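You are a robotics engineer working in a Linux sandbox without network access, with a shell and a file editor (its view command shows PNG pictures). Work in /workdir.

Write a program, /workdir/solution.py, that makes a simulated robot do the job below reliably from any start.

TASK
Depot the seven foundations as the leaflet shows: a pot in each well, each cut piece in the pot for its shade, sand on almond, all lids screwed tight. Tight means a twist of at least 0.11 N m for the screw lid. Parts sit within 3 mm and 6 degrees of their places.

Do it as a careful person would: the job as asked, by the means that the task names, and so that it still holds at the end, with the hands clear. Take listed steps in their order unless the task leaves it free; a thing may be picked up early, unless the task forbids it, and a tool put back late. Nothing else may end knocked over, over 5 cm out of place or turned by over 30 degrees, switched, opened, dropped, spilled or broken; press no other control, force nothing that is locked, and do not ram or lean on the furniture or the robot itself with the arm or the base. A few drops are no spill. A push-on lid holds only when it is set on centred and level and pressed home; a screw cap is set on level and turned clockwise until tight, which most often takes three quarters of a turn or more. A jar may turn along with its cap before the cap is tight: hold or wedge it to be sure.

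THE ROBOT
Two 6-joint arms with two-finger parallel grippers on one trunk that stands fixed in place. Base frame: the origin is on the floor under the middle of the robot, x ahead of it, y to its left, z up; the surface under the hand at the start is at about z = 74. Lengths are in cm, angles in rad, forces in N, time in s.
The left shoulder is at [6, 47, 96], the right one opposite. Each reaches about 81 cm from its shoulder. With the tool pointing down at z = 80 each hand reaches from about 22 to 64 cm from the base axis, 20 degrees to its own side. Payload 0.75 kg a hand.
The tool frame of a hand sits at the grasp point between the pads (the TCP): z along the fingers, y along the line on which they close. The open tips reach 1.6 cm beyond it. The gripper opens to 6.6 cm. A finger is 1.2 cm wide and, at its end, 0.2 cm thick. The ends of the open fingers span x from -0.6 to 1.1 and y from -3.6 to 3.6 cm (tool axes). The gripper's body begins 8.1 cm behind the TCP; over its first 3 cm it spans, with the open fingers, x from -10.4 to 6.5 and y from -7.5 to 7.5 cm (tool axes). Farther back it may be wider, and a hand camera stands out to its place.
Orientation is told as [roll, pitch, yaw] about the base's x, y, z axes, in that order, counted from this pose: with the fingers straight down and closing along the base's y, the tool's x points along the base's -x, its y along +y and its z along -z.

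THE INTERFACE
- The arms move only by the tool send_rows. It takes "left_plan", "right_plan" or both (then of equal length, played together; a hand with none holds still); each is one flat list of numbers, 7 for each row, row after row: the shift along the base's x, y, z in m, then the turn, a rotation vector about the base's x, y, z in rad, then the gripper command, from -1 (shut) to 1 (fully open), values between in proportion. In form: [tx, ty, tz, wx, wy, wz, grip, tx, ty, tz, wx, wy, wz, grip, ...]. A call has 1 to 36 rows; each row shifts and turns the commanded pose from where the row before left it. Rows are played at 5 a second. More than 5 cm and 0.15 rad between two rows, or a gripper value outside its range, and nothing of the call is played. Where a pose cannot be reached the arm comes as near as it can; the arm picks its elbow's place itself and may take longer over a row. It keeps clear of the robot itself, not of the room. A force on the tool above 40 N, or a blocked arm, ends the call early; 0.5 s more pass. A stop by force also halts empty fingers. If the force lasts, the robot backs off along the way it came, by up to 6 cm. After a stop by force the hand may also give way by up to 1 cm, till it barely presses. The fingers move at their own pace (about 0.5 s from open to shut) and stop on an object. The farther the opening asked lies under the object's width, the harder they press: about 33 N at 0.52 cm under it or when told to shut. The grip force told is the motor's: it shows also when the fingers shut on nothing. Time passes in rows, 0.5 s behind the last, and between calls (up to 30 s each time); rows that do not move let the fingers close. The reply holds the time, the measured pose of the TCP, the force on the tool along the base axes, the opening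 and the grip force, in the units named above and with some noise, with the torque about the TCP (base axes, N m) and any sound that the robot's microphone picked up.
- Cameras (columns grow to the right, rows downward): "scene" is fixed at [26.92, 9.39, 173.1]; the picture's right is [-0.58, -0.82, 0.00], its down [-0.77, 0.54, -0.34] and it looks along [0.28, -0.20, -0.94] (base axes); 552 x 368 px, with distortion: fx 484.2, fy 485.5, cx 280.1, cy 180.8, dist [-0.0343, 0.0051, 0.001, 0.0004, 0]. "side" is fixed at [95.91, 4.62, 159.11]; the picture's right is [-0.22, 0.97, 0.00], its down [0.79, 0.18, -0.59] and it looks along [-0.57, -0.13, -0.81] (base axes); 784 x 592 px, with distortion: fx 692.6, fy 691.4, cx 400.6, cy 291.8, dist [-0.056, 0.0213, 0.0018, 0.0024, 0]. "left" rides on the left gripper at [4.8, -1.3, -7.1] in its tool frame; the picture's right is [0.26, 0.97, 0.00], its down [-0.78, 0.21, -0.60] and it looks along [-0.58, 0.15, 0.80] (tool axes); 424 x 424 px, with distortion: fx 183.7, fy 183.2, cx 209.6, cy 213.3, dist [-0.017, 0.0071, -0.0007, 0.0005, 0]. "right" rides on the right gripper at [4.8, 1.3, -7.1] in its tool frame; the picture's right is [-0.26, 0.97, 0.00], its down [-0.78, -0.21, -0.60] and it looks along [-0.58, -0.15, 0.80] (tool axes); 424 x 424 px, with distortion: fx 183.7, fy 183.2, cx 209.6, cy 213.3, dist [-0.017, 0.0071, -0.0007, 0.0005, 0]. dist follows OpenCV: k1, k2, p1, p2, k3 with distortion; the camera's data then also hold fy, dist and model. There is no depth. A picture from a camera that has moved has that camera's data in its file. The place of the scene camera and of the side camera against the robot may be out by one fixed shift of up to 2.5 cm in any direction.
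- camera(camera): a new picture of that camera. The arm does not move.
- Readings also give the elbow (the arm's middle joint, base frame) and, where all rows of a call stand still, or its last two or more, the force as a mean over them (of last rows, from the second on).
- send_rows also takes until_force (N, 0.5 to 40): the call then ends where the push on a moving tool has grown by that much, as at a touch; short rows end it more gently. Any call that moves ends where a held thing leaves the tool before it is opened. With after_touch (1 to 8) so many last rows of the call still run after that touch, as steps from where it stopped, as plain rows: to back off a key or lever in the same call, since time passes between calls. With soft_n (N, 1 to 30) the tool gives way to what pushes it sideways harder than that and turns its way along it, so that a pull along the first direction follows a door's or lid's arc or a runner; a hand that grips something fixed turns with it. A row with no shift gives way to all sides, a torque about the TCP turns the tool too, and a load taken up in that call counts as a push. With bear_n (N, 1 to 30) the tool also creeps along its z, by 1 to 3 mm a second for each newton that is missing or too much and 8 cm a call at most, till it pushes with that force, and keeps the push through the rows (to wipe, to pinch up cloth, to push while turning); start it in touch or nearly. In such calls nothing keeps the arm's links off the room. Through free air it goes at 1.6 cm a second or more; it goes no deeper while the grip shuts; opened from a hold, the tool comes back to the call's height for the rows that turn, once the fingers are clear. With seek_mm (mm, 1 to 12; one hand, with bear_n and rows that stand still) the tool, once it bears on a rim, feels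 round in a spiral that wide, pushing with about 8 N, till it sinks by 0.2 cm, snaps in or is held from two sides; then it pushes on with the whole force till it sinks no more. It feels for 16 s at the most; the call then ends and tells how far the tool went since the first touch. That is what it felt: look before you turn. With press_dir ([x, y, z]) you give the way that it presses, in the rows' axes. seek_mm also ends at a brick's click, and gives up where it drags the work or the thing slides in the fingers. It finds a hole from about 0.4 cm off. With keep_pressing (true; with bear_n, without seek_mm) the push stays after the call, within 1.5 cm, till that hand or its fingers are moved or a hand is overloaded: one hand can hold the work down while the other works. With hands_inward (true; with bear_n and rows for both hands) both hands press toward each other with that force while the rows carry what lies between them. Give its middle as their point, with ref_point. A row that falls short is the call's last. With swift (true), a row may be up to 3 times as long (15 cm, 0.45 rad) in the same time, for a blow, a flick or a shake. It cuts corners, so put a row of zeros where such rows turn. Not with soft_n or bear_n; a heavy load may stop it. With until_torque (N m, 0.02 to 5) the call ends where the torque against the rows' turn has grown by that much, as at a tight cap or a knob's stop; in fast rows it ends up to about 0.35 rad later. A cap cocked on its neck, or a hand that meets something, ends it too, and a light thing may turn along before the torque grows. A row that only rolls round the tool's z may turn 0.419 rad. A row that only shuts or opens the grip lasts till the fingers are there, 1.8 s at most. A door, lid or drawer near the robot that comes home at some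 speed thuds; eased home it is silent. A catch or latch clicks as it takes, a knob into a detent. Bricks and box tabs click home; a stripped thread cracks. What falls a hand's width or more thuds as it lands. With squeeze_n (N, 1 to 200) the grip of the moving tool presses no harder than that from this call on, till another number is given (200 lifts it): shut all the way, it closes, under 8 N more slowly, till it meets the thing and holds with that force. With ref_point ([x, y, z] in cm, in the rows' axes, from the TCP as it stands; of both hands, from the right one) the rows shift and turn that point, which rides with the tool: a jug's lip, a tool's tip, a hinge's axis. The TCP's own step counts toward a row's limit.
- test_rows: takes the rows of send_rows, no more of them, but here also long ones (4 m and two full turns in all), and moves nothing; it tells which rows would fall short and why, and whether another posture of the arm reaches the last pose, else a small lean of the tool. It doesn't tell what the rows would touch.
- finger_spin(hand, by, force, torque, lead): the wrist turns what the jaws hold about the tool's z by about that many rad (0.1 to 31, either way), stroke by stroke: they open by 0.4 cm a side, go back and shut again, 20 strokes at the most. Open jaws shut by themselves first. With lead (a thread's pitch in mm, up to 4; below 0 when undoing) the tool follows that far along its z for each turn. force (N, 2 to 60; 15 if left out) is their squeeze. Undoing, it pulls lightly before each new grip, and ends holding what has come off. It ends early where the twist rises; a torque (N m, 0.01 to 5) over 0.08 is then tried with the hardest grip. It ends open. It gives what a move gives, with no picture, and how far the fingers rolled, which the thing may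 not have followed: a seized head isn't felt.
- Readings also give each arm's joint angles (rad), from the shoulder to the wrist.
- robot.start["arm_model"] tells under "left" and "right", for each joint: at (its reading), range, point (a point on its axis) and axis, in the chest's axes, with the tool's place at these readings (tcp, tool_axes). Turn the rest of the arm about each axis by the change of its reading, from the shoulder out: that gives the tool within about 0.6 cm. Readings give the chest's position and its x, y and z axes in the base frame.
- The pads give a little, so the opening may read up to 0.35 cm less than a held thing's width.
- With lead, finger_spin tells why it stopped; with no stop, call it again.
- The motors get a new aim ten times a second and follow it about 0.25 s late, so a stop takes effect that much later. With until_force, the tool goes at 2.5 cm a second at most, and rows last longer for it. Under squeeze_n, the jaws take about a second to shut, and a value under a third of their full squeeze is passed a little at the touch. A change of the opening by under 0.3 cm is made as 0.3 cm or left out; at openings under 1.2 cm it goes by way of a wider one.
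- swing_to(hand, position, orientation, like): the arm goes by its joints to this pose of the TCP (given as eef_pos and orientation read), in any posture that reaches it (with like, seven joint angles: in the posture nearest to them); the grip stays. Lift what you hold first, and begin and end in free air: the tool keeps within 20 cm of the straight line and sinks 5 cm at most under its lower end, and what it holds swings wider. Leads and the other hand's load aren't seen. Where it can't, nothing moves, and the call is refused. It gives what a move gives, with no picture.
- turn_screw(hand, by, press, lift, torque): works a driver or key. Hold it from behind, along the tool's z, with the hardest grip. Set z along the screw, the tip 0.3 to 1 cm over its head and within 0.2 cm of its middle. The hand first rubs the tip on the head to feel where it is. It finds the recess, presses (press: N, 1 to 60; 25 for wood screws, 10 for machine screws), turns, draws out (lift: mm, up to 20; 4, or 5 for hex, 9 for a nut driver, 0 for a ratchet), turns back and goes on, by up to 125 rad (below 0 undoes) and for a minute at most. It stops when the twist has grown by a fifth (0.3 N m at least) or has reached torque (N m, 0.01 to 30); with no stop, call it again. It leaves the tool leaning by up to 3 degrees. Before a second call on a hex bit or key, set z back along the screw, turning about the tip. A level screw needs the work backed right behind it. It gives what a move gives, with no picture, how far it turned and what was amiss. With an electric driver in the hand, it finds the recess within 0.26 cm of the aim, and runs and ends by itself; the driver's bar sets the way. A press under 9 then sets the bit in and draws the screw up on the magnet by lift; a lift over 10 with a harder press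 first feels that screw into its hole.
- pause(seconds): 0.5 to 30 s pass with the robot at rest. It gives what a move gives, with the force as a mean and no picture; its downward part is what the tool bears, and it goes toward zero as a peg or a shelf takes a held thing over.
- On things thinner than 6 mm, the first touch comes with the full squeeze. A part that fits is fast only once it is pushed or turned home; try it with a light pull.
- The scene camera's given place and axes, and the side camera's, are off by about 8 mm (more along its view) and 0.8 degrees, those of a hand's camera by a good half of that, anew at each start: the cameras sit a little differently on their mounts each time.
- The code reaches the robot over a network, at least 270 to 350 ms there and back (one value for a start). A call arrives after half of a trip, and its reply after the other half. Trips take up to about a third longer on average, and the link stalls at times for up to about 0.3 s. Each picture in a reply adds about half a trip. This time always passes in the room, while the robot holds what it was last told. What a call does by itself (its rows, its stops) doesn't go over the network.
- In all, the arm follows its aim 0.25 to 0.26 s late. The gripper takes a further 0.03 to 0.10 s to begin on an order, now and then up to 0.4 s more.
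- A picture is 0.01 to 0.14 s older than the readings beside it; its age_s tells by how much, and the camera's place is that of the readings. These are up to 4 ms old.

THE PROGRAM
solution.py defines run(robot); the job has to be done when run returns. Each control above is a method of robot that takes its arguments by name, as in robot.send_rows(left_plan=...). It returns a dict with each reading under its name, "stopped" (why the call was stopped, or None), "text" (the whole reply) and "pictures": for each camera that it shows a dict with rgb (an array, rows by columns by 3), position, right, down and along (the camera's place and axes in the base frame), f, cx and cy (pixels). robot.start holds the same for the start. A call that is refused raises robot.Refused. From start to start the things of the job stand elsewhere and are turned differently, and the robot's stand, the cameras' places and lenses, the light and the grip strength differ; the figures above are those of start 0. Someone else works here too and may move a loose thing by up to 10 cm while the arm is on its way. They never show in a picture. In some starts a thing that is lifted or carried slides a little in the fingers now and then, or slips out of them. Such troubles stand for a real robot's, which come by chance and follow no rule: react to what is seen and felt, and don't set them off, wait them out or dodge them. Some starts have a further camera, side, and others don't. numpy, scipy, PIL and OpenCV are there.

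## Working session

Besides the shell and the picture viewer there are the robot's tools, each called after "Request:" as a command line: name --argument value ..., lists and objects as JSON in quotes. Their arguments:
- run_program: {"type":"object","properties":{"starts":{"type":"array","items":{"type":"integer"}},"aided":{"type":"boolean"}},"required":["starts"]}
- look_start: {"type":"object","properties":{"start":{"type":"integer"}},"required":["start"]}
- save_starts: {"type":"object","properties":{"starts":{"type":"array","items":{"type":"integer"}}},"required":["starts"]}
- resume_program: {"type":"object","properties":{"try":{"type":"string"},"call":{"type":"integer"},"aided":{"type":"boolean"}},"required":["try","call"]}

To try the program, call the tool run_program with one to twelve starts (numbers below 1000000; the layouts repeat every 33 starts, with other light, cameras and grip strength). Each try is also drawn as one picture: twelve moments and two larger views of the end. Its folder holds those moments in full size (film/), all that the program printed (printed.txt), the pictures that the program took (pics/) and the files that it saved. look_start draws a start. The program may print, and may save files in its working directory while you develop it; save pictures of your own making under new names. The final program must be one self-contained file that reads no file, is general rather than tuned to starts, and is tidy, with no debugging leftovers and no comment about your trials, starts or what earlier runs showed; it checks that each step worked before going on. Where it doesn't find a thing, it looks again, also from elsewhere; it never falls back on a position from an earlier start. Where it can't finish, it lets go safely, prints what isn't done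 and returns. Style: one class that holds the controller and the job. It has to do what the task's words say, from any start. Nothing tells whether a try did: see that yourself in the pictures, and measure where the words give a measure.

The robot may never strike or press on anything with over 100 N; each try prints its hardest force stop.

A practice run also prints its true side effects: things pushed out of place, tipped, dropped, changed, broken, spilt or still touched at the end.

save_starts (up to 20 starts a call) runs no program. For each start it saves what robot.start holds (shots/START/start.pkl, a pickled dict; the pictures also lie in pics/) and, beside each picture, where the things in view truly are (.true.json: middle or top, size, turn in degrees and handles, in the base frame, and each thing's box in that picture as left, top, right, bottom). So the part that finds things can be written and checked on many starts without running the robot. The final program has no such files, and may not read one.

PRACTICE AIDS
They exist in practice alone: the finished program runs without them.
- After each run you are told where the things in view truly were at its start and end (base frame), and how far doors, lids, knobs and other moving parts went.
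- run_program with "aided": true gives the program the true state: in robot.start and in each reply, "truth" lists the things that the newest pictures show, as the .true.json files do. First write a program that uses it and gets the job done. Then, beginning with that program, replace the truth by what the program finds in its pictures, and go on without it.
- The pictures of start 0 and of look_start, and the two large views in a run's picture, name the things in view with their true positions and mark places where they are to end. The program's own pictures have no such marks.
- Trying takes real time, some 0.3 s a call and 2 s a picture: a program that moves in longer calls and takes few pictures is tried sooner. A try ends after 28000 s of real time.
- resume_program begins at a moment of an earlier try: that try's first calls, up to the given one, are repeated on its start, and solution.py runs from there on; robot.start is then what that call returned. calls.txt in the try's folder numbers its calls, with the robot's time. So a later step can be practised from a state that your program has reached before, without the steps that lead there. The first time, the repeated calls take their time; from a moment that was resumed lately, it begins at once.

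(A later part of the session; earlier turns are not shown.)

View /workdir/start0/pics/000_side.png

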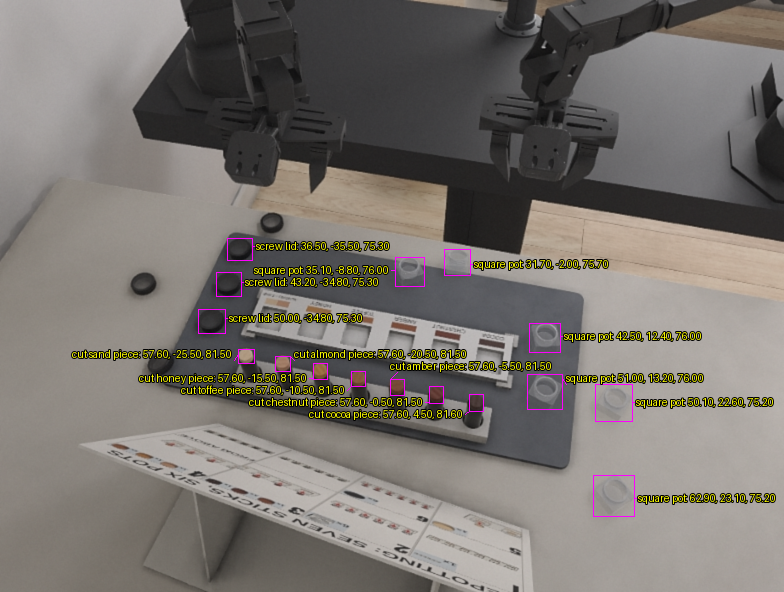

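```bash
cd /workdir; ls; wc -l src/*.py; cat mk.sh; cat src/a_geo.py
```

```text
all_truth.pkl
ba.pkl
ba2.pkl
cache.py
cam.py
dv.py
e10.py
e11.py
e12.py
e13.py
e14.py
e15.py
e16.py
e17.py
e18.py
e19.py
e2.py
e20.py
e21.py
e22.py
e3.py
e4.py
e5.py
e6.py
e7.py
e8.py
e9.py
ed.py
edge.py
exbase.py
fix.py
kin.py
lay.pkl
lg.sh
lids.pkl
lidsights.pkl
mk.sh
mock.py
mont.py
mount.pkl
mounts.pkl
p1.py
p2.py
p3.py
pics
plot.py
pots.pkl
rows.pkl
runs
shots
solution.py
src
src_bak1
src_bak2
src_bak3
src_bak4
src_bak5
start0
summ.py
t1.py
t10.py
t100.py
t101.py
t11.py
t12.py
t13.py
t14.py
t15.py
t16.py
t17.py
t18.py
t19.py
t2.py
t20.py
t21.py
t22.py
t23.py
t24.py
t25.py
t26.py
t27.py
t28.py
t29.py
t3.py
t30.py
t31.py
t32.py
t33.py
t34.py
t35.py
t36.py
t37.py
t38.py
t39.py
t4.py
t40.py
t41.py
t42.py
t43.py
t44.py
t45.py
t46.py
t47.py
t48.py
t49.py
t5.py
t50.py
t51.py
t52.py
t53.py
t54.py
t55.py
t56.py
t57.py
t58.py
t59.py
t6.py
t60.py
t61.py
t62.py
t63.py
t64.py
t65.py
t66.py
t67.py
t68.py
t69.py
t7.py
t70.py
t71.py
t72.py
t73.py
t74.py
t75.py
t76.py
t77.py
t78.py
t8.py
t80.py
t81.py
t82.py
t83.py
t84.py
t85.py
t86.py
t87.py
t88.py
t89.py
t9.py
t90.py
t91.py
t92.py
t93.py
t94.py
t95.py
t96.py
t97.py
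t98.py
t99.py
tl.py
tr.py
tt.py
up.py
v
  415 src/a_geo.py
  287 src/b_obj.py
  349 src/c_ctl.py
  640 src/d_job.py
   54 src/z_rec.py
 1745 total
#!/bin/bash
# usage: mk.sh main.py [RUN LABEL] -> practice build (optionally with embedded checkpoint state)
cd /workdir; cat src/a_geo.py src/b_*.py src/c_*.py src/d_*.py $1 src/z_rec.py 2>/dev/null > solution.py
if [ -n "$2" ]; then python - <<P
import pickle,glob,zlib,base64
d=glob.glob('/workdir/runs/$2*')[0]; c=pickle.load(open(d+'/keep.pkl','rb'))['ckpt']['$3']
open('solution.py','a').write('STATE=%r\n'%base64.b64encode(zlib.compress(pickle.dumps(c))).decode()); print('resume',d,'call',c[0])
P
fi
python -c "import ast;ast.parse(open('/workdir/solution.py').read())"; wc -l solution.py
"""Depot seven foundations: pots into the palette's wells, pieces into the pots, lids screwed on.

Lengths are in cm and angles in rad.  A pose is a 4 x 4 matrix; a twist is a shift followed by a
rotation vector.  The work frame is the palette's: its origin lies under the middle of the row of
wells, y runs along the row and z is the height above the floor.
"""
import itertools
from functools import partial
from types import SimpleNamespace as Record

import cv2
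import numpy as np
from numpy.linalg import inv, norm
from scipy.spatial import ConvexHull
from scipy.spatial.transform import Rotation

X, Y, Z = np.eye(3)
DOWN = np.diag([-1.0, 1.0, -1.0])

# The work place.
TABLE_Z, MAT_Z, PALETTE_Z, RACK_Z, STICK_Z = 74.0, 74.8, 76.0, 76.93, 81.2
WORK_AREA = (-23.0, 30.0, -50.0, 50.0)
MAT = (-15.2, 12.88, -28.05, 28.05)
PALETTE = (-4.62, 2.64, -18.62, 18.62)
RACK = (7.56, 11.75, -17.19, 17.19)
SWATCH = (-3.27, -2.29, 1.785)
WELL_Y = 6.3 * (2.5 - np.arange(6))
WELL_HALF, WELL_DEPTH = 1.865, 0.8
STICK_X, STICK_Y, STICK_RADIUS, SOCKET_RADIUS = 9.65, 5.0 * (3 - np.arange(7)), 0.99, 1.34
SHADES = ("cocoa", "chestnut", "amber", "toffee", "honey", "almond", "sand")

# The arms.  Joints: azimuth, shoulder, elbow, forearm roll, wrist pitch, spin.
UPPER_ARM, FOREARM, HAND = np.array([5.955, 0.0, 30.0]), 30.0, 19.97
REACH, FIRM_REACH, STEADY_REACH = 59.0, 56.5, 54.0  # of the wrist; near full stretch the arm is unsteady
PLATFORM, PLATFORM_Z = (-50.0, 18.0, -90.0, 90.0), 83.0  # the robot's own shelf, in its base frame
JOINT_LOW = np.array([-2.6, -1.6, 0.3, -2.9, 0.25, -2.82])
JOINT_HIGH = np.array([2.6, 1.17, 2.9, 2.9, 2.1, 2.82])
FRICTION_BAND = np.array([2.8, 13.0, 6.0, 2.5, 3.0, 3.0]) * 1e-3
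SAG, SAG_DOUBT = np.array([0, 0.3, 0.4, 0.5, 0, 0]) * 1e-3, np.array([0.01, 0.15, 0.2, 1.0, 1.0, 0.01]) * 1e-3
AIM_DOUBT = np.array([0.4, 0.4, 0.6, 0.012, 0.012, 0.008])
AIM_JITTER = np.diag([0.04, 0.04, 0.04, 0.0015, 0.0015, 0.0015]) ** 2
ARM_ERROR = np.r_[[0.05] * 6, [2.5] * 3, 0.01, 0.01, 0.001, [0.1] * 3, [0.003] * 3]
LOCAL_ERROR = np.array([0.06, 0.06, 0.06, 0.005, 0.005, 0.003])
ROW_UNITS = np.array([100, 100, 100, 1, 1, 1])
OPEN = 6.6
TIP = np.array([0.31, 0.0, 1.66])
MOUNT = {"left": (4.8, -1.27, -7.05, -0.544, -0.418, 1.264), "right": (4.8, 1.27, -7.05, -0.448, -0.583, 1.759)}


# ---------------------------------------------------------------- poses and kinematics

def turn(vector):
    return cv2.Rodrigues(np.asarray(vector, float))[0]


def pose(position=(0, 0, 0), rotation=np.eye(3)):
    result = np.eye(4)
    result[:3, :3], result[:3, 3] = rotation, position
    return result


def carry(frame, points):
    return np.asarray(points, float) @ frame[:3, :3].T + frame[:3, 3]


def nudge(frame, twist, pivot=None):
    """The pose turned about the pivot (its own origin by default) and shifted."""
    pivot = frame[:3, 3] if pivot is None else pivot
    rotation = turn(twist[3:])
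    return pose(pivot + rotation @ (frame[:3, 3] - pivot) + twist[:3], rotation @ frame[:3, :3])


def shifted(frame, shift):
    return pose(frame[:3, 3] + shift, frame[:3, :3])


def twist_between(start, end):
    return np.r_[end[:3, 3] - start[:3, 3], Rotation.from_matrix(end[:3, :3] @ start[:3, :3].T).as_rotvec()]


def pointing(yaw, lean):
    """Tool axes with the fingers down, then leaning forward, then turned about the vertical."""
    return turn(yaw * Z) @ turn(-lean * Y) @ DOWN


def spread(shift, angle):
    """Covariance of a twist from its standard deviations."""
    return np.diag(np.r_[np.broadcast_to(shift, 3), np.broadcast_to(angle, 3)] ** 2.0)


def above_block(points, area, top):
    """Distance of points from a block that stands on the table."""
    gaps = np.c_[np.maximum(area[0] - points[:, 0], points[:, 0] - area[1]),
                 np.maximum(area[2] - points[:, 1], points[:, 1] - area[3]), points[:, 2] - top]
    return norm(np.maximum(gaps, 0), axis=1) + np.minimum(gaps.max(1), 0)


def above_post(points, centre, radius, top):
    gaps = np.c_[norm(points[:, :2] - centre[:2], axis=1) - radius, points[:, 2] - top]
    return norm(np.maximum(gaps, 0), axis=1) + np.minimum(gaps.max(1), 0)


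def forward(q):
    """Pose of the tool in the shoulder's frame."""
    axes = turn(q[0] * Z) @ turn(q[1] * Y)
    elbow = axes @ UPPER_ARM
    axes = axes @ turn(q[2] * Y)
    wrist = elbow + FOREARM * axes[:, 2]
    axes = axes @ turn(q[3] * Z) @ turn(q[4] * Y) @ turn(q[5] * Z)
    return pose(wrist + HAND * axes[:, 2], axes)


def wrist_of(tool):
    return tool[:3, 3] - HAND * tool[:3, 2]


def arm_angles(wrist):
    """The first three joints, elbow up, for a place of the wrist."""
    upper, crank = norm(UPPER_ARM), np.arctan2(UPPER_ARM[0], UPPER_ARM[2])
    span = np.clip(norm(wrist), 1.0, upper + FOREARM - 1e-6)
    lift = np.arccos((upper ** 2 + span ** 2 - FOREARM ** 2) / (2 * upper * span))
    bend = np.arccos((span ** 2 - upper ** 2 - FOREARM ** 2) / (2 * upper * FOREARM))
    slope = np.arctan2(norm(wrist[:2]), wrist[2])
    return np.array([np.arctan2(wrist[1], wrist[0]), slope - lift - crank, bend + crank])


def backward(tool):
    """Joints for a pose of the tool in the shoulder's frame."""
    q = arm_angles(wrist_of(tool))
    rest = (turn(q[0] * Z) @ turn((q[1] + q[2]) * Y)).T @ tool[:3, :3]
    return np.r_[q, np.arctan2(rest[1, 2], rest[0, 2]), np.arccos(np.clip(rest[2, 2], -1, 1)),
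                 np.arctan2(rest[2, 1], -rest[2, 0])]


def jacobian(function, q):
    base = function(q)
    return np.array([twist_between(base, function(q + step)) for step in 1e-5 * np.eye(len(q))]).T / 1e-5


# ---------------------------------------------------------------- pictures

def make_view(picture):
    axes = np.array([picture["right"], picture["down"], picture["along"]], float).T
    u, _, vt = np.linalg.svd(axes)
    rgb = np.asarray(picture["rgb"], np.float32)
    return Record(pose=pose(picture["position"], u @ vt), rgb=rgb, grey=rgb.mean(2),
                  focal=np.array([picture["f"], picture.get("fy", picture["f"])]),
                  centre=np.array([picture["cx"], picture["cy"]]), lens=np.array(picture.get("dist", np.zeros(5))),
                  hidden=np.zeros(rgb.shape[:2], np.uint8))


def altered(record, **changes):
    return Record(**{**vars(record), **changes})


def project(view, points):
    local = (points - view.pose[:3, 3]) @ view.pose[:3, :3]
    depth = np.maximum(local[..., 2], 1e-3)
    x, y = local[..., 0] / depth, local[..., 1] / depth
    k1, k2, p1, p2 = view.lens[:4]
    r2 = np.minimum(x * x + y * y, 4.0)
    scale = 1 + r2 * (k1 + r2 * k2)
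    pixels = np.stack([x * scale + 2 * p1 * x * y + p2 * (r2 + 2 * x * x),
                       y * scale + 2 * p2 * x * y + p1 * (r2 + 2 * y * y)], -1)
    return np.clip(pixels * view.focal + view.centre, -4000, 4000)


def sample(image, pixels, method=cv2.INTER_CUBIC):
    flat = pixels.reshape(-1, 2).astype(np.float32)
    padded = np.concatenate([flat, np.zeros((1024 - len(flat) % 1024, 2), np.float32)]).reshape(-1, 1024, 2)
    values = cv2.remap(image, padded, None, method, borderMode=cv2.BORDER_REPLICATE)
    return values.reshape((-1,) + image.shape[2:])[:len(flat)].reshape(pixels.shape[:-1] + image.shape[2:])


def in_sight(view, pixels, margin=3):
    size = np.array(view.hidden.shape[::-1])
    inside = ((pixels > margin) & (pixels < size - 1 - margin)).all(-1)
    return inside & (sample(view.hidden, pixels, cv2.INTER_NEAREST) == 0)


def hide(view, hulls, margin=3):
    """A copy of the view in which the given convex bodies are masked."""
    mask = np.zeros_like(view.hidden)
    for points in hulls:
        if ((points - view.pose[:3, 3]) @ view.pose[:3, 2]).max() > 1:
            cv2.fillConvexPoly(mask, cv2.convexHull(project(view, points).round().astype(np.int32)), 1)
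    return altered(view, hidden=view.hidden | cv2.dilate(mask, np.ones((2 * margin + 1,) * 2, np.uint8)))


def white_balance(views):
    """Gains that turn the palette's white into a neutral 200."""
    spots = np.array([(x, y, PALETTE_Z) for x in (-1, 0, 1) for y in (WELL_Y[1:] + WELL_Y[:-1]) / 2])
    colours = [sample(view.rgb, project(view, spots))[in_sight(view, project(view, spots))] for view in views]
    return np.float32(200 / np.median(np.concatenate(colours), 0))


def plane_grid(area, height, step):
    x, y = np.meshgrid(np.arange(area[0], area[1], step), np.arange(area[2], area[3], step), indexing="ij")
    return np.stack([x, y, np.full_like(x, height)], -1)


# ---------------------------------------------------------------- edge models
# An edge model has one row for each sample: its point, the edge's direction and the brighter side.

def line_edge(start, end, bright, count, trim=0.05):
    start, end = np.array(start, float), np.array(end, float)
    points = start + np.linspace(trim, 1 - trim, count)[:, None] * (end - start)
    return np.c_[points, np.tile(np.r_[(end - start) / norm(end - start), bright], (count, 1))]


def rectangle_edges(area, height, inward, step, trim):
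    x0, x1, y0, y1 = area
    corners = np.array([[x0, y0, height], [x1, y0, height], [x1, y1, height], [x0, y1, height]])
    edges = []
    for start, end in zip(corners, np.roll(corners, -1, 0)):
        length = norm(end - start)
        edges.append(line_edge(start, end, inward * np.cross(Z, end - start) / length,
                               max(2, int(length / step)), min(trim / length, 0.35)))
    return np.concatenate(edges)


def circle(radius, count):
    """An outline: points and outward normals."""
    angles = (np.arange(count) + 0.5) * 2 * np.pi / count
    normals = np.c_[np.cos(angles), np.sin(angles), np.zeros(count)]
    return radius * normals, normals


def rounded_rectangle(area, radius, step):
    """An outline: points and outward normals."""
    x0, x1, y0, y1 = np.add(area, (radius, -radius, radius, -radius))
    corners = np.array([[x1, y0, 0], [x1, y1, 0], [x0, y1, 0], [x0, y0, 0]])
    cores, angles = [], []
    for k, (start, end) in enumerate(zip(corners, np.roll(corners, -1, 0))):
        count = int(norm(end - start) / step) + 2
        cores += [*np.linspace(start, end, count), end, end, end]
        angles += [90 * k] * count + [90 * k + 20, 90 * k + 45, 90 * k + 70]
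    normals = np.c_[np.cos(np.radians(angles)), np.sin(np.radians(angles)), np.zeros(len(angles))]
    return np.array(cores) + radius * normals, normals


def silhouette(outline, low, high, eye, bright=-1):
    """Edges of a prism where its surface turns away from the eye; bright is -1 if the prism is the brighter."""
    points, normals = outline
    facing = ((eye - points) * normals).sum(1) > 0
    edges = [np.c_[points + height * Z, np.cross(Z, normals), bright * (normals + cap * Z)]
             [facing != (cap * (eye[2] - height) > 0)] for height, cap in ((low, -1), (high, 1))]
    for index in np.flatnonzero(facing != np.roll(facing, 1)):
        point, normal = (points[index] + points[index - 1]) / 2, normals[index] + normals[index - 1]
        edges.append(line_edge(point + low * Z, point + high * Z, bright * normal, 3, 0.25))
    return np.concatenate(edges)


def flanks(centre, radius, low, high, eye):
    """The two outlines of a dark upright cylinder."""
    away = (centre - eye) * (1, 1, 0)
    away, sine = away / (norm(away) + 1e-9), radius / max(norm(away), 1.01 * radius)
    normals = [side * np.cross(Z, away) * np.sqrt(1 - sine ** 2) - away * sine for side in (1, -1)]
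    return np.concatenate([line_edge(centre + radius * n + low * Z, centre + radius * n + high * Z, n, 6) for n in normals])


def resolved(edges, room, eye):
    """The edges that the eye can tell from a neighbouring edge which lies off them by room."""
    sight = edges[:, :3] - eye
    across = np.cross(sight, edges[:, 3:6])
    return edges[np.abs((across * room).sum(1)) > 0.02 * norm(across, axis=1) * norm(sight, axis=1)]


MAT_OUTLINE = rounded_rectangle(MAT, 1.5, 1.0)
RACK_OUTLINE = rounded_rectangle(RACK, 0.02, 0.7)
SOCKET_EDGES = np.concatenate([np.c_[points + (STICK_X, y, RACK_Z), np.cross(Z, normals), normals]
                               for y in STICK_Y for points, normals in [circle(SOCKET_RADIUS, 18)]])
STICK_HULL = np.concatenate([circle(1.1 * STICK_RADIUS, 16)[0] + height * Z for height in (RACK_Z, STICK_Z)])
BORDER_EDGES = rectangle_edges(PALETTE, PALETTE_Z, 1, 0.6, 1.9)
SWATCH_EDGES = np.concatenate([rectangle_edges((*SWATCH[:2], y - SWATCH[2], y + SWATCH[2]), PALETTE_Z, -1, 0.45, 0.3)
                               for y in WELL_Y])
WELL_EDGES = np.concatenate([rectangle_edges((-WELL_HALF, WELL_HALF, y - WELL_HALF, y + WELL_HALF), PALETTE_Z, -1, 0.5, 0.45)
                             for y in WELL_Y])
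PALETTE_EDGES = np.concatenate([BORDER_EDGES, SWATCH_EDGES, WELL_EDGES])


def rough_fixture_edges(eye):
    return np.concatenate([PALETTE_EDGES, silhouette(MAT_OUTLINE, TABLE_Z + 0.25, MAT_Z, eye, 1)])


def facing(edges, eye):
    """How squarely the bright side of each level edge is turned toward the eye."""
    sight = (eye - edges[:, :3]) * (1, 1, 0)
    return (sight * edges[:, 6:]).sum(1) / (norm(sight, axis=1) + 1e-9)


def clear_of_rack(edges, eye):
    """The edges that the rack does not hide."""
    slopes = (eye - edges[:, :3]) / (eye[2] - edges[:, 2:3])
    gaps = [above_block(edges[:, :3] + slopes * (height - edges[:, 2:3]), RACK, 99) for height in (RACK_Z - 1, RACK_Z)]
    return edges[np.min(gaps, 0) > 0.5]


def fixture_edges(eye):
    side_shows = facing(BORDER_EDGES, eye)[:, None] < 0
    rack = silhouette(RACK_OUTLINE, MAT_Z + 0.13, RACK_Z, eye)
    return np.concatenate([
        clear_of_rack(silhouette(MAT_OUTLINE, TABLE_Z + 0.25, MAT_Z, eye, 1), eye),
        resolved(BORDER_EDGES, np.where(side_shows, (PALETTE_Z - MAT_Z) * Z, 0.9 * BORDER_EDGES[:, 6:]), eye),
        resolved(SWATCH_EDGES, SWATCH_EDGES[:, 6:] * (0.55, 1.5, 0), eye),
        resolved(WELL_EDGES, WELL_EDGES[:, 6:] * np.where(WELL_EDGES[:, :1] < 0, (0.4, 0.9, 0), (0.75, 0.9, 0)), eye),
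        rack[rack[:, 0] < RACK[1] - 1.5], SOCKET_EDGES[facing(SOCKET_EDGES, eye) > 0.1],
        *(flanks(np.array([STICK_X, y, 0]), STICK_RADIUS, RACK_Z + 1.0, STICK_Z - 0.7, eye) for y in STICK_Y)])


def finger_edges(width):
    """Outlines of both fingers in the tool's frame."""
    edges = []
    for side in (1, -1):
        near, far, far_root, outer, outer_root = np.array(
            [[0.793, 0, 1.68], [-0.166, 0, 1.656], [-2.406, 0.615, -4.5], [0.793, 0.21, 1.68], [1.543, 1.771, -2]]
        ) * (1, side, 1) + side * width / 2 * Y
        edges += [line_edge(far, far_root, -side * Y, 24, 0.03), line_edge(outer, outer_root, Z, 24, 0.03),
                  line_edge(near, far, -side * Y, 8, 0.25)]
    return np.concatenate(edges)


def finger_hulls(width):
    hull = np.array([[0.8, 0, 1.68], [0.8, 0.21, 1.68], [-0.17, 0, 1.66], [-2.4, 0.6, -4.5], [-3, 0.8, -6.3],
                     [1.54, 1.77, -2], [2.2, 3.6, -2.6], [2.2, 7, -2.6], [1.8, 0.5, -4.5], [-1, 1, -7.5], [0, 7, -6]])
    return [(hull + width / 2 * Y) * (1, side, 1) for side in (1, -1)]


# ---------------------------------------------------------------- fitting models to pictures

def edge_pixels(view, frame, edges):
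    """Visible samples of an edge model: points, pixels and normals toward the brighter side."""
    points = carry(frame, edges[:, :3])
    pixels = project(view, points)
    along = project(view, carry(frame, edges[:, :3] + 0.01 * edges[:, 3:6])) - pixels
    bright = project(view, carry(frame, edges[:, :3] + 0.01 * edges[:, 6:9])) - pixels
    normals = np.c_[-along[:, 1], along[:, 0]] / (norm(along, axis=1, keepdims=True) + 1e-12)
    normals *= np.where((normals * bright).sum(1) < 0, -1, 1)[:, None]
    seen = in_sight(view, pixels) & ((points - view.pose[:3, 3]) @ view.pose[:3, 2] > 1)
    return points[seen], pixels[seen], normals[seen], seen


def find_steps(image, pixels, normals, reach, least):
    """Offsets along the normals to the nearest strong rise in brightness or change of colour, and whether there is one."""
    offsets = np.arange(-reach - 1.5, reach + 1.51, 0.5)
    across = np.c_[-normals[:, 1], normals[:, 0]]
    profile = sum(sample(image, (pixels + k * across)[:, None] + offsets[:, None] * normals[:, None])
                  for k in (-1, 0, 1)) / 3
    slope, offsets = (profile[:, 4:] - profile[:, :-4]) / 2, offsets[2:-2]
    slope = norm(slope, axis=2) / np.sqrt(3) if slope.ndim == 3 else slope
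    best = np.argmax((slope * np.exp(-0.5 * (offsets / (1.5 * reach)) ** 2))[:, 1:-1], 1) + 1
    before, peak, after = (slope[np.arange(len(best)), best + k] for k in (-1, 0, 1))
    found = (peak >= before) & (peak >= after) & (peak > least)
    return np.where(found, offsets[best] + 0.25 * (before - after) / np.minimum(before - 2 * peak + after, -1e-6), 0), found


def pixel_gradients(view, points, pixels, normals, pivot):
    """How far each sample moves along its normal for a twist of the body about the pivot."""
    by_shift = np.stack([((project(view, points + 1e-3 * axis) - pixels) * normals).sum(1) for axis in np.eye(3)], 1) / 1e-3
    return np.c_[by_shift, np.cross(points - pivot, by_shift)]


def fit_edges(views, shape, frame, covariance, reaches, pivot=None, least=3.0, noise=0.5, twist=np.zeros(6)):
    """Refine the pose of a body whose edge model is shape(eye), from a guess of the given covariance."""
    pivot = frame[:3, 3] if pivot is None else pivot
    prior = inv(covariance)
    for reach in reaches:
        current, parts = nudge(frame, twist, pivot), []
        for view in views:
            edges = shape(carry(inv(current), view.pose[:3, 3]))
            points, pixels, normals, _ = edge_pixels(view, current, edges)
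            parts.append((pixel_gradients(view, points, pixels, normals, pivot + twist[:3]),
                          *find_steps(view.grey, pixels, normals, reach, least)))
        gradients, offsets, found = (np.concatenate(column) for column in zip(*parts))
        step = np.zeros(6)
        for _ in range(4):
            weights = found / (1 + ((offsets - gradients @ step) / (0.3 * reach)) ** 2) ** 2 / noise ** 2
            information = gradients.T @ (gradients * weights[:, None])
            step = np.linalg.solve(information + prior, gradients.T @ (weights * offsets) - prior @ twist)
        twist = twist + step
    matched = int((found & (np.abs(offsets - gradients @ step) < 1)).sum())
    return Record(pose=nudge(frame, twist, pivot), twist=twist, information=information, matched=matched,
                  share=matched / max(len(found), 1), evidence=(information + prior) @ twist)


def find_fingers(views, mount):
    """Fit the open fingers, which stay in place while the backdrop changes from view to view."""
    backdrop = np.percentile([view.grey for view in views], 75, axis=0).astype(np.float32)
    fits = [fit_edges([altered(views[0], pose=mount, grey=backdrop)], lambda eye: finger_edges(OPEN), np.eye(4),
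                      spread(0.4, 0.005), (18, 14, 10, 6, 4, 3, 2, 2), mount[:3, 3], least=6, twist=np.r_[shift, 0, 0, 0])
            for shift in itertools.product((0, 0.6, -0.6), (0, 0.6, -0.6), (0, 0.8, -0.8))]
    return max(fits, key=lambda fit: fit.matched)


def search_fixture(view, centre, span, yaws, tilts):
    """Find the fixture in a picture whose camera pose is only roughly known.  Returns the best fit."""
    step, eye = 0.3, view.pose[:3, 3]
    half = np.array([6.0, 20.0])
    template = np.zeros((*np.ceil(2 * half / step).astype(int), 2), np.float32)
    np.add.at(template, tuple(((PALETTE_EDGES[:, :2] + half) / step).round().astype(int).T), PALETTE_EDGES[:, 6:8])
    grid = plane_grid((-half[0] - span, half[0] + span, -half[1] - span, half[1] + span), PALETTE_Z, step)
    guesses = []
    for yaw, roll, pitch in itertools.product(yaws, tilts, tilts):
        frame = nudge(pose((*centre[:2], 0), turn(yaw * Z)), np.array([0, 0, 0, roll, pitch, 0]), eye)
        pixels = project(view, carry(frame, grid))
        flat = cv2.GaussianBlur(np.log(sample(view.grey, pixels, cv2.INTER_LINEAR) + 20), (0, 0), 1.0)
        slopes = np.dstack(np.gradient(flat))
        slopes *= (in_sight(view, pixels) / (norm(slopes, axis=2) + 0.02))[..., None]
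        scores = cv2.matchTemplate(slopes.astype(np.float32), template, cv2.TM_CCORR)
        cell = np.unravel_index(scores.argmax(), scores.shape)
        guesses.append((scores.max(), frame @ pose((*(np.array(cell) * step - span), 0))))
    guesses.sort(key=lambda guess: -guess[0])
    fits = [fit_edges([view], rough_fixture_edges, frame, spread(2.0, 0.08), (8, 6, 4, 3, 2, 2, 1.5),
                      carry(frame, PALETTE_Z * Z)) for _, frame in guesses[:4]]
    return max(fits, key=lambda fit: fit.matched)
```

```bash
cd /workdir; cat src/b_obj.py
```

```text
# ---------------------------------------------------------------- the loose things
# Each thing's frame lies in the middle of its underside, with z along its axis.

POT_HALF, POT_SHOULDER, POT_HEIGHT, POT_FLOOR = 1.8, 1.7, 2.44, 0.52
LID_RADIUS, LID_HEIGHT, LID_PITCH = 1.85, 1.1, 0.32
LID_START, LID_END = 0.38, 0.68  # how far the lid reaches over the neck when set on and when tight
TIGHT = 0.11  # N m
FREE_TURN = 5.3  # about so far a lid turns before it begins to bind
PIECE_RADIUS, PIECE_Z = 0.9, 81.1
CENTRED = 0.12  # a piece that lies farther than this from the middle of its pot is slid there
POT_BODY = rounded_rectangle((-1.815, 1.815, -1.815, 1.815), 0.42, 0.3)
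LID_RIM, LID_TOP, LID_WINDOW = circle(1.855, 64), circle(1.835, 64), circle(1.413, 44)
PIECE_RIM = circle(0.89, 40)


def neck_edges(eye):
    """The far top and the near foot of the neck, and the near top and the far foot of its bore."""
    rings = ((1.53, 2.46, -1, -1), (1.535, 1.89, -1, 1), (1.28, 2.48, 1, 1), (1.315, 1.77, 1, -1))
    edges = [(ring_edges(circle(radius, 44), height, bright), bright * near) for radius, height, bright, near in rings]
    return np.concatenate([ring[side * facing(ring, eye) > 0] for ring, side in edges])


def pot_edges(eye):
    return np.concatenate([silhouette(POT_BODY, 0.09, POT_SHOULDER, eye), neck_edges(eye)])


def ring_edges(outline, height, bright):
    points, normals = outline
    return np.c_[points + height * Z, np.cross(Z, normals), bright * normals]


def lid_edges(eye):
    """The near foot and the far top of the dark skirt, and the clear window in the top."""
    foot, top, window = ring_edges(LID_RIM, 0.09, 1), ring_edges(LID_TOP, 1.0, 1), ring_edges(LID_WINDOW, LID_HEIGHT, -1)
    return np.concatenate([foot[facing(foot, eye) > 0.15], top[facing(top, eye) < 0.1], window])


def piece_edges(height, eye):
    return silhouette(PIECE_RIM, 0.05, height - 0.03, eye)


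def face_edges(height, eye):
    """The part of a piece's top edge behind which its side does not show."""
    edges = ring_edges(PIECE_RIM, height - 0.03, 1)
    return edges[facing(edges, eye) < 0.1]


def blueness(rgb):
    return rgb @ np.float32([-1.3, 0, 2.0])


def lightness(rgb):
    return rgb @ np.float32([0.2, 0.3, 0.5])


def tones(rgb):
    """All three colours, with the dark ones drawn apart."""
    return 60 * np.log(np.maximum(rgb, 0) + 25)


def warmth(rgb):
    return 150 * (rgb[..., 0] - rgb[..., 2]) / (rgb.mean(-1) + 25)


# A kind of thing: how it looks (rings are radius, softness and weight of its round edges from above)
# and how it is gripped (turns are the hand's possible yaws about it).
ANY_TURN = np.radians(np.arange(-180, 180, 10))
UPRIGHT = np.radians(np.arange(0, 64, 3))
OVERHEAD = -np.radians([28, 31, 34, 37, 40, 43, 46, 49, 25, 22])  # leaning back, the hand has its camera right above its fingertips
POT = Record(name="pot", count=6, outline=POT_BODY[0], height=POT_HEIGHT, width=2 * POT_HALF,
             edges=pot_edges, contrast=blueness, least=1.0, noise=0.5, clear=0.68, yaws=np.radians(np.arange(0, 90, 7.5)),
             cue=blueness, rings=((1.6, 0.15, -0.5), (2.0, 0.25, -0.3), (1.15, 0.15, 0.4)),
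             turns=np.radians([0, 90, 180, 270]), grip_height=1.27, squeeze=12)
LID = Record(name="lid", count=6, outline=LID_RIM[0], height=LID_HEIGHT, width=2 * LID_RADIUS,
             edges=lid_edges, contrast=tones, least=1.5, noise=0.5, clear=0.8, yaws=[0.0],
             cue=lightness, rings=((1.82, 0.15, 1.0),),
             turns=ANY_TURN, grip_height=0.55, squeeze=25)
PIECES = [Record(name=shade + " piece", count=1, outline=PIECE_RIM[0], height=height, width=2 * PIECE_RADIUS,
                 edges=partial(piece_edges, height), contrast=tones, least=1.5, noise=0.7, clear=0.75, yaws=[0.0],
                 cue=warmth, rings=((0.9, 0.15, -1.0),),
                 turns=ANY_TURN, grip_height=height - 0.35, squeeze=3)
          for shade, height in zip(SHADES, 1.04 - 0.025 * np.arange(7))]


def hull_of(kind, frame):
    return carry(frame, np.r_[kind.outline, kind.outline + kind.height * Z])


def middle_of(kind, frame):
    return carry(frame, kind.height / 2 * Z)


def tilt_of(frame):
    return np.arccos(np.clip(frame[2, 2], -1, 1))


def yaw_of(frame):
    return np.arctan2(frame[1, 0] - frame[0, 1], frame[0, 0] + frame[1, 1])


def on_stick(thing):
    return thing.pose[2, 3] > RACK_Z + 3


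def tinted(view, kind):
    return altered(view, grey=kind.contrast(view.rgb).astype(np.float32))


def ground(points):
    """Height of the table or the fixture under the points."""
    def within(area, margin=0.0):
        return above_block(points, np.add(area, (margin, -margin, margin, -margin)), 999) < margin

    wells = np.any([within((-WELL_HALF, WELL_HALF, y - WELL_HALF, y + WELL_HALF)) for y in WELL_Y], 0)
    return np.select([within(RACK), wells, within(PALETTE), within(MAT, 1.5)],
                     [RACK_Z, PALETTE_Z - WELL_DEPTH, PALETTE_Z, MAT_Z], TABLE_Z)


def resting(kind, position, yaw):
    """Pose in which a thing rests at this place: level, or aslant on an edge."""
    axes = turn(yaw * Z)
    foot = np.concatenate([part * kind.outline for part in np.linspace(0.96, 0.1, 10)]) @ axes.T
    foot[:, 2] = ground(foot + position)
    facets = ConvexHull(np.r_[foot, np.zeros((1, 3))]).equations
    normal, height = min(((facet[:3], -facet[3] / facet[2]) for facet in facets if facet[2] > 0.1), key=lambda plane: plane[1])
    return pose((*position[:2], height), turn(np.cross(Z, normal)) @ axes)


def restings(kind, position, yaw, doubt):
    """The different ways in which a thing may rest, if its place is known only within the doubt."""
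    frames = []
    for shift in doubt * np.array([0 * X, X, -X, Y, -Y]):
        frame = shifted(resting(kind, position + shift, yaw), -shift)
        if all(misfit(frame, other) > 1 for other in frames):
            frames.append(frame)
    return frames


def misfit(first, second):
    """How much two poses differ in height and tilt; from 1 on they rest in different ways."""
    return max(abs(first[2, 3] - second[2, 3]) / 0.35, norm(first[:3, 2] - second[:3, 2]) / 0.15)


def slope_field(view, kind):
    """Gradients as complex numbers, with all clear edges counting alike.

    A change of colour has no bright side, so its angle is doubled.  Returns the field and that factor.
    """
    down, right = np.gradient(cv2.GaussianBlur(view.grey, (0, 0), 1.0), axis=(0, 1))
    slopes = right + 1j * down
    if slopes.ndim == 3:
        field, power = (slopes ** 2).mean(2) / ((np.abs(slopes) ** 2).mean(2) + kind.least ** 2), 2
    else:
        field, power = slopes / (np.abs(slopes) + kind.least), 1
    return np.dstack([field.real, field.imag]).astype(np.float32) * (view.hidden == 0)[..., None], power


def agreement(views, kind, frames, shifts=np.zeros((1, 3))):
    """How well the thing's edges agree with the views, from -1 to 1, for each pose moved by each shift."""
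    scores, counts = np.zeros((len(frames), len(shifts))), np.full((len(frames), 1), 5.0)
    for view in views:
        field, power = slope_field(view, kind)
        for score, count, frame in zip(scores, counts, frames):
            _, pixels, normals, _ = edge_pixels(view, frame, kind.edges(carry(inv(frame), view.pose[:3, 3]))[::2])
            moves = project(view, middle_of(kind, frame) + shifts) - project(view, middle_of(kind, frame))
            slopes, normals = sample(field, pixels + moves[:, None], cv2.INTER_LINEAR), (normals @ (1, 1j)) ** power
            score += slopes[..., 0] @ normals.real + slopes[..., 1] @ normals.imag
            count += len(pixels)
    return scores / counts


def scan(views, kind, frames, shifts):
    """Of the given poses, each moved by each of the shifts, the one that agrees best with the views."""
    scores = agreement(views, kind, frames, shifts)
    which, where = np.unravel_index(scores.argmax(), scores.shape)
    return shifted(frames[which], shifts[where])


def square_of_shifts(span, first=X, second=Y, step=0.12):
    steps = np.arange(-span, span + step / 2, step)
    return (steps[:, None, None] * first + steps[:, None] * second).reshape(-1, 3)


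def refine(view, kind, guess, covariance, span, pivot=None):
    """Fit a thing in one view, searching across the line of sight by up to span.  The fit has a score."""
    view, pivot = tinted(view, kind), middle_of(kind, guess) if pivot is None else pivot
    start = scan([view], kind, [guess], square_of_shifts(span, *view.pose[:3, :2].T, 0.06))
    fit = fit_edges([view], kind.edges, guess, covariance, (2.5, 2, 1.5, 1.5), pivot, kind.least, kind.noise,
                    np.r_[(start - guess)[:3, 3], 0, 0, 0])
    return altered(fit, score=fit.share + agreement([view], kind, [fit.pose])[0, 0])


def measure(views, kind, position, span):
    """Fit a thing that stands within span of the position.  Returns the best fit."""
    views, fits = [tinted(view, kind) for view in views], []
    for frame in restings(kind, position, 0.0, span):
        frame = scan(views, kind, [frame @ pose(rotation=turn(yaw * Z)) for yaw in kind.yaws], square_of_shifts(span))
        for reaches in ((3, 2), (2, 1.5)):
            guess = min(restings(kind, frame[:3, 3], yaw_of(frame), 0.25), key=partial(misfit, frame))
            guess = shifted(guess, (middle_of(kind, frame) - middle_of(kind, guess)) * (1, 1, 0))
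            aslant = tilt_of(guess) > 0.02
            lean = 0.03 if aslant else 0.004
            fit = fit_edges(views, kind.edges, guess, spread((0.3, 0.3, 0.06), (lean, lean, 0.1)), reaches,
                            middle_of(kind, guess), kind.least, kind.noise)
            frame = fit.pose
        fits.append(altered(fit, score=fit.share + agreement(views, kind, [frame])[0, 0] - 0.03 * aslant))
    return max(fits, key=lambda fit: fit.score)


def view_weight(view, points):
    """How much a view counts at these points: the nearer and steeper it is, the more."""
    sight = points - view.pose[:3, 3]
    seen = in_sight(view, project(view, points)) & (sight @ view.pose[:3, 2] > 1)
    return seen * sight[..., 2] ** 4 / norm(sight, axis=-1) ** 6


def ring_votes(views, kind, grid, step):
    """For each point of a level grid, how clearly the thing's round edges lie about it."""
    slopes, weights = 0, 1e-15
    for view in views:
        tone = sample(kind.cue(view.rgb).astype(np.float32), project(view, grid), cv2.INTER_LINEAR)
        slope, weight = np.dstack(np.gradient(cv2.GaussianBlur(tone, (0, 0), 1.0))), view_weight(view, grid)
        slopes = slopes + slope * (weight / (norm(slope, axis=2) + 0.7 * kind.least))[..., None]
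        weights = weights + weight
    offsets = np.dstack(np.mgrid[-18:19, -18:19]) * step
    distance = norm(offsets, axis=2) + 1e-9
    profile = sum(gain * np.exp(-0.5 * ((distance - radius) / soft) ** 2) / (radius * soft) for radius, soft, gain in kind.rings)
    kernels = offsets * (profile / distance)[..., None] * step ** 2 / (2 * np.pi) ** 1.5
    return sum(cv2.filter2D(slopes[..., axis] / weights, -1, kernels[..., axis]) for axis in (0, 1))


def detect(views, kind, on_fixture=False, step=0.15):
    """Fits of all that looks like this kind of thing on the table, the mat and perhaps the fixture, the clearest first."""
    grids = [plane_grid(WORK_AREA, support + 0.9 * kind.height, step) for support in (TABLE_Z, MAT_Z, PALETTE_Z, RACK_Z)]
    spots = plane_grid(WORK_AREA, TABLE_Z, step).reshape(-1, 3)
    palette, rack, leaflet = (gap.reshape(grids[0].shape[:2]) < 0.4 * kind.width for gap in (
        above_block(spots, PALETTE, 99), above_block(spots, RACK, 99), from_leaflet(spots) + 3))
    zones = [~(palette | rack | leaflet)] * 2 + [palette, rack] * on_fixture
    votes = np.max([ring_votes(views, kind, grid, step) * zone for grid, zone in zip(grids, zones)], 0)
    peaks = (votes == cv2.dilate(votes, np.ones((27, 27)))) & (votes > 0.2)
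    fits = []
    for vote, spot in sorted(zip(votes[peaks], grids[0][peaks]), key=lambda peak: -peak[0])[:14]:
        nearest = sorted(views, key=lambda view: -view_weight(view, spot[None])[0])[:3]
        fits.append(altered(measure(nearest, kind, spot, 0.7), vote=vote))
    return sorted((fit for fit in fits if fit.score + fit.vote > kind.clear + 0.35), key=lambda fit: -fit.score - fit.vote)


# ---------------------------------------------------------------- room for the hand

def grip_pose(kind, yaw, lean):
    """Pose of the tool in the frame of the thing that it grips."""
    return pose(kind.grip_height * Z, pointing(yaw, lean)) @ pose((-0.25 - 0.35 * np.sin(lean), 0, -TIP[2]))


def hand_points(width):
    """Points on the surface of the fingers, the camera and the gripper's body, in the tool's frame."""
    depth, across, outward = (part.ravel() for part in np.meshgrid(
        [0, 0.4, 0.8, 1.3, 2, 3, 4, 5.5, 7, 8.5, 9.7], np.linspace(0, 1, 4), [0, 1]))
    finger = np.c_[-0.17 - 0.364 * depth + across * (0.96 + 0.57 * depth),
                   width / 2 + 0.1 * depth + outward * (0.21 + 0.33 * depth), TIP[2] - depth]
    body = np.array(list(itertools.product(np.linspace(-10.4, 6.5, 7), np.linspace(-7.5, 7.5, 7), (-8.1, -13))))
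    camera = np.array([[6.5, y, -6.8] for y in (-3, 0, 3)])
    return np.r_[finger, finger * (1, -1, 1), camera, body[(body[:, 0] > -6) | (np.abs(body[:, 1]) < 5.1)]]


OPEN_HAND = hand_points(OPEN)


def from_thing(points, kind, frame):
    local = carry(inv(frame), points)
    if kind is POT:
        return above_block(local, (-POT_HALF, POT_HALF, -POT_HALF, POT_HALF), kind.height)
    return above_post(local, np.zeros(2), kind.width / 2, kind.height)


def from_leaflet(points):
    """Distance from the room that the leaflet may take up behind the rack."""
    return np.maximum((17.5 + 0.25 * (points[:, 2] - TABLE_Z) - points[:, 0]), np.abs(points[:, 1] + 1) - 24)


LANDMARK_SLACK = spread((0.01, 0.01, 0.5), 0.05)  # a piece seen from above tells little of height and tilt


class Lost(Exception):
    """A move was stopped, or the thing given as the argument is not where it was thought to be."""
```

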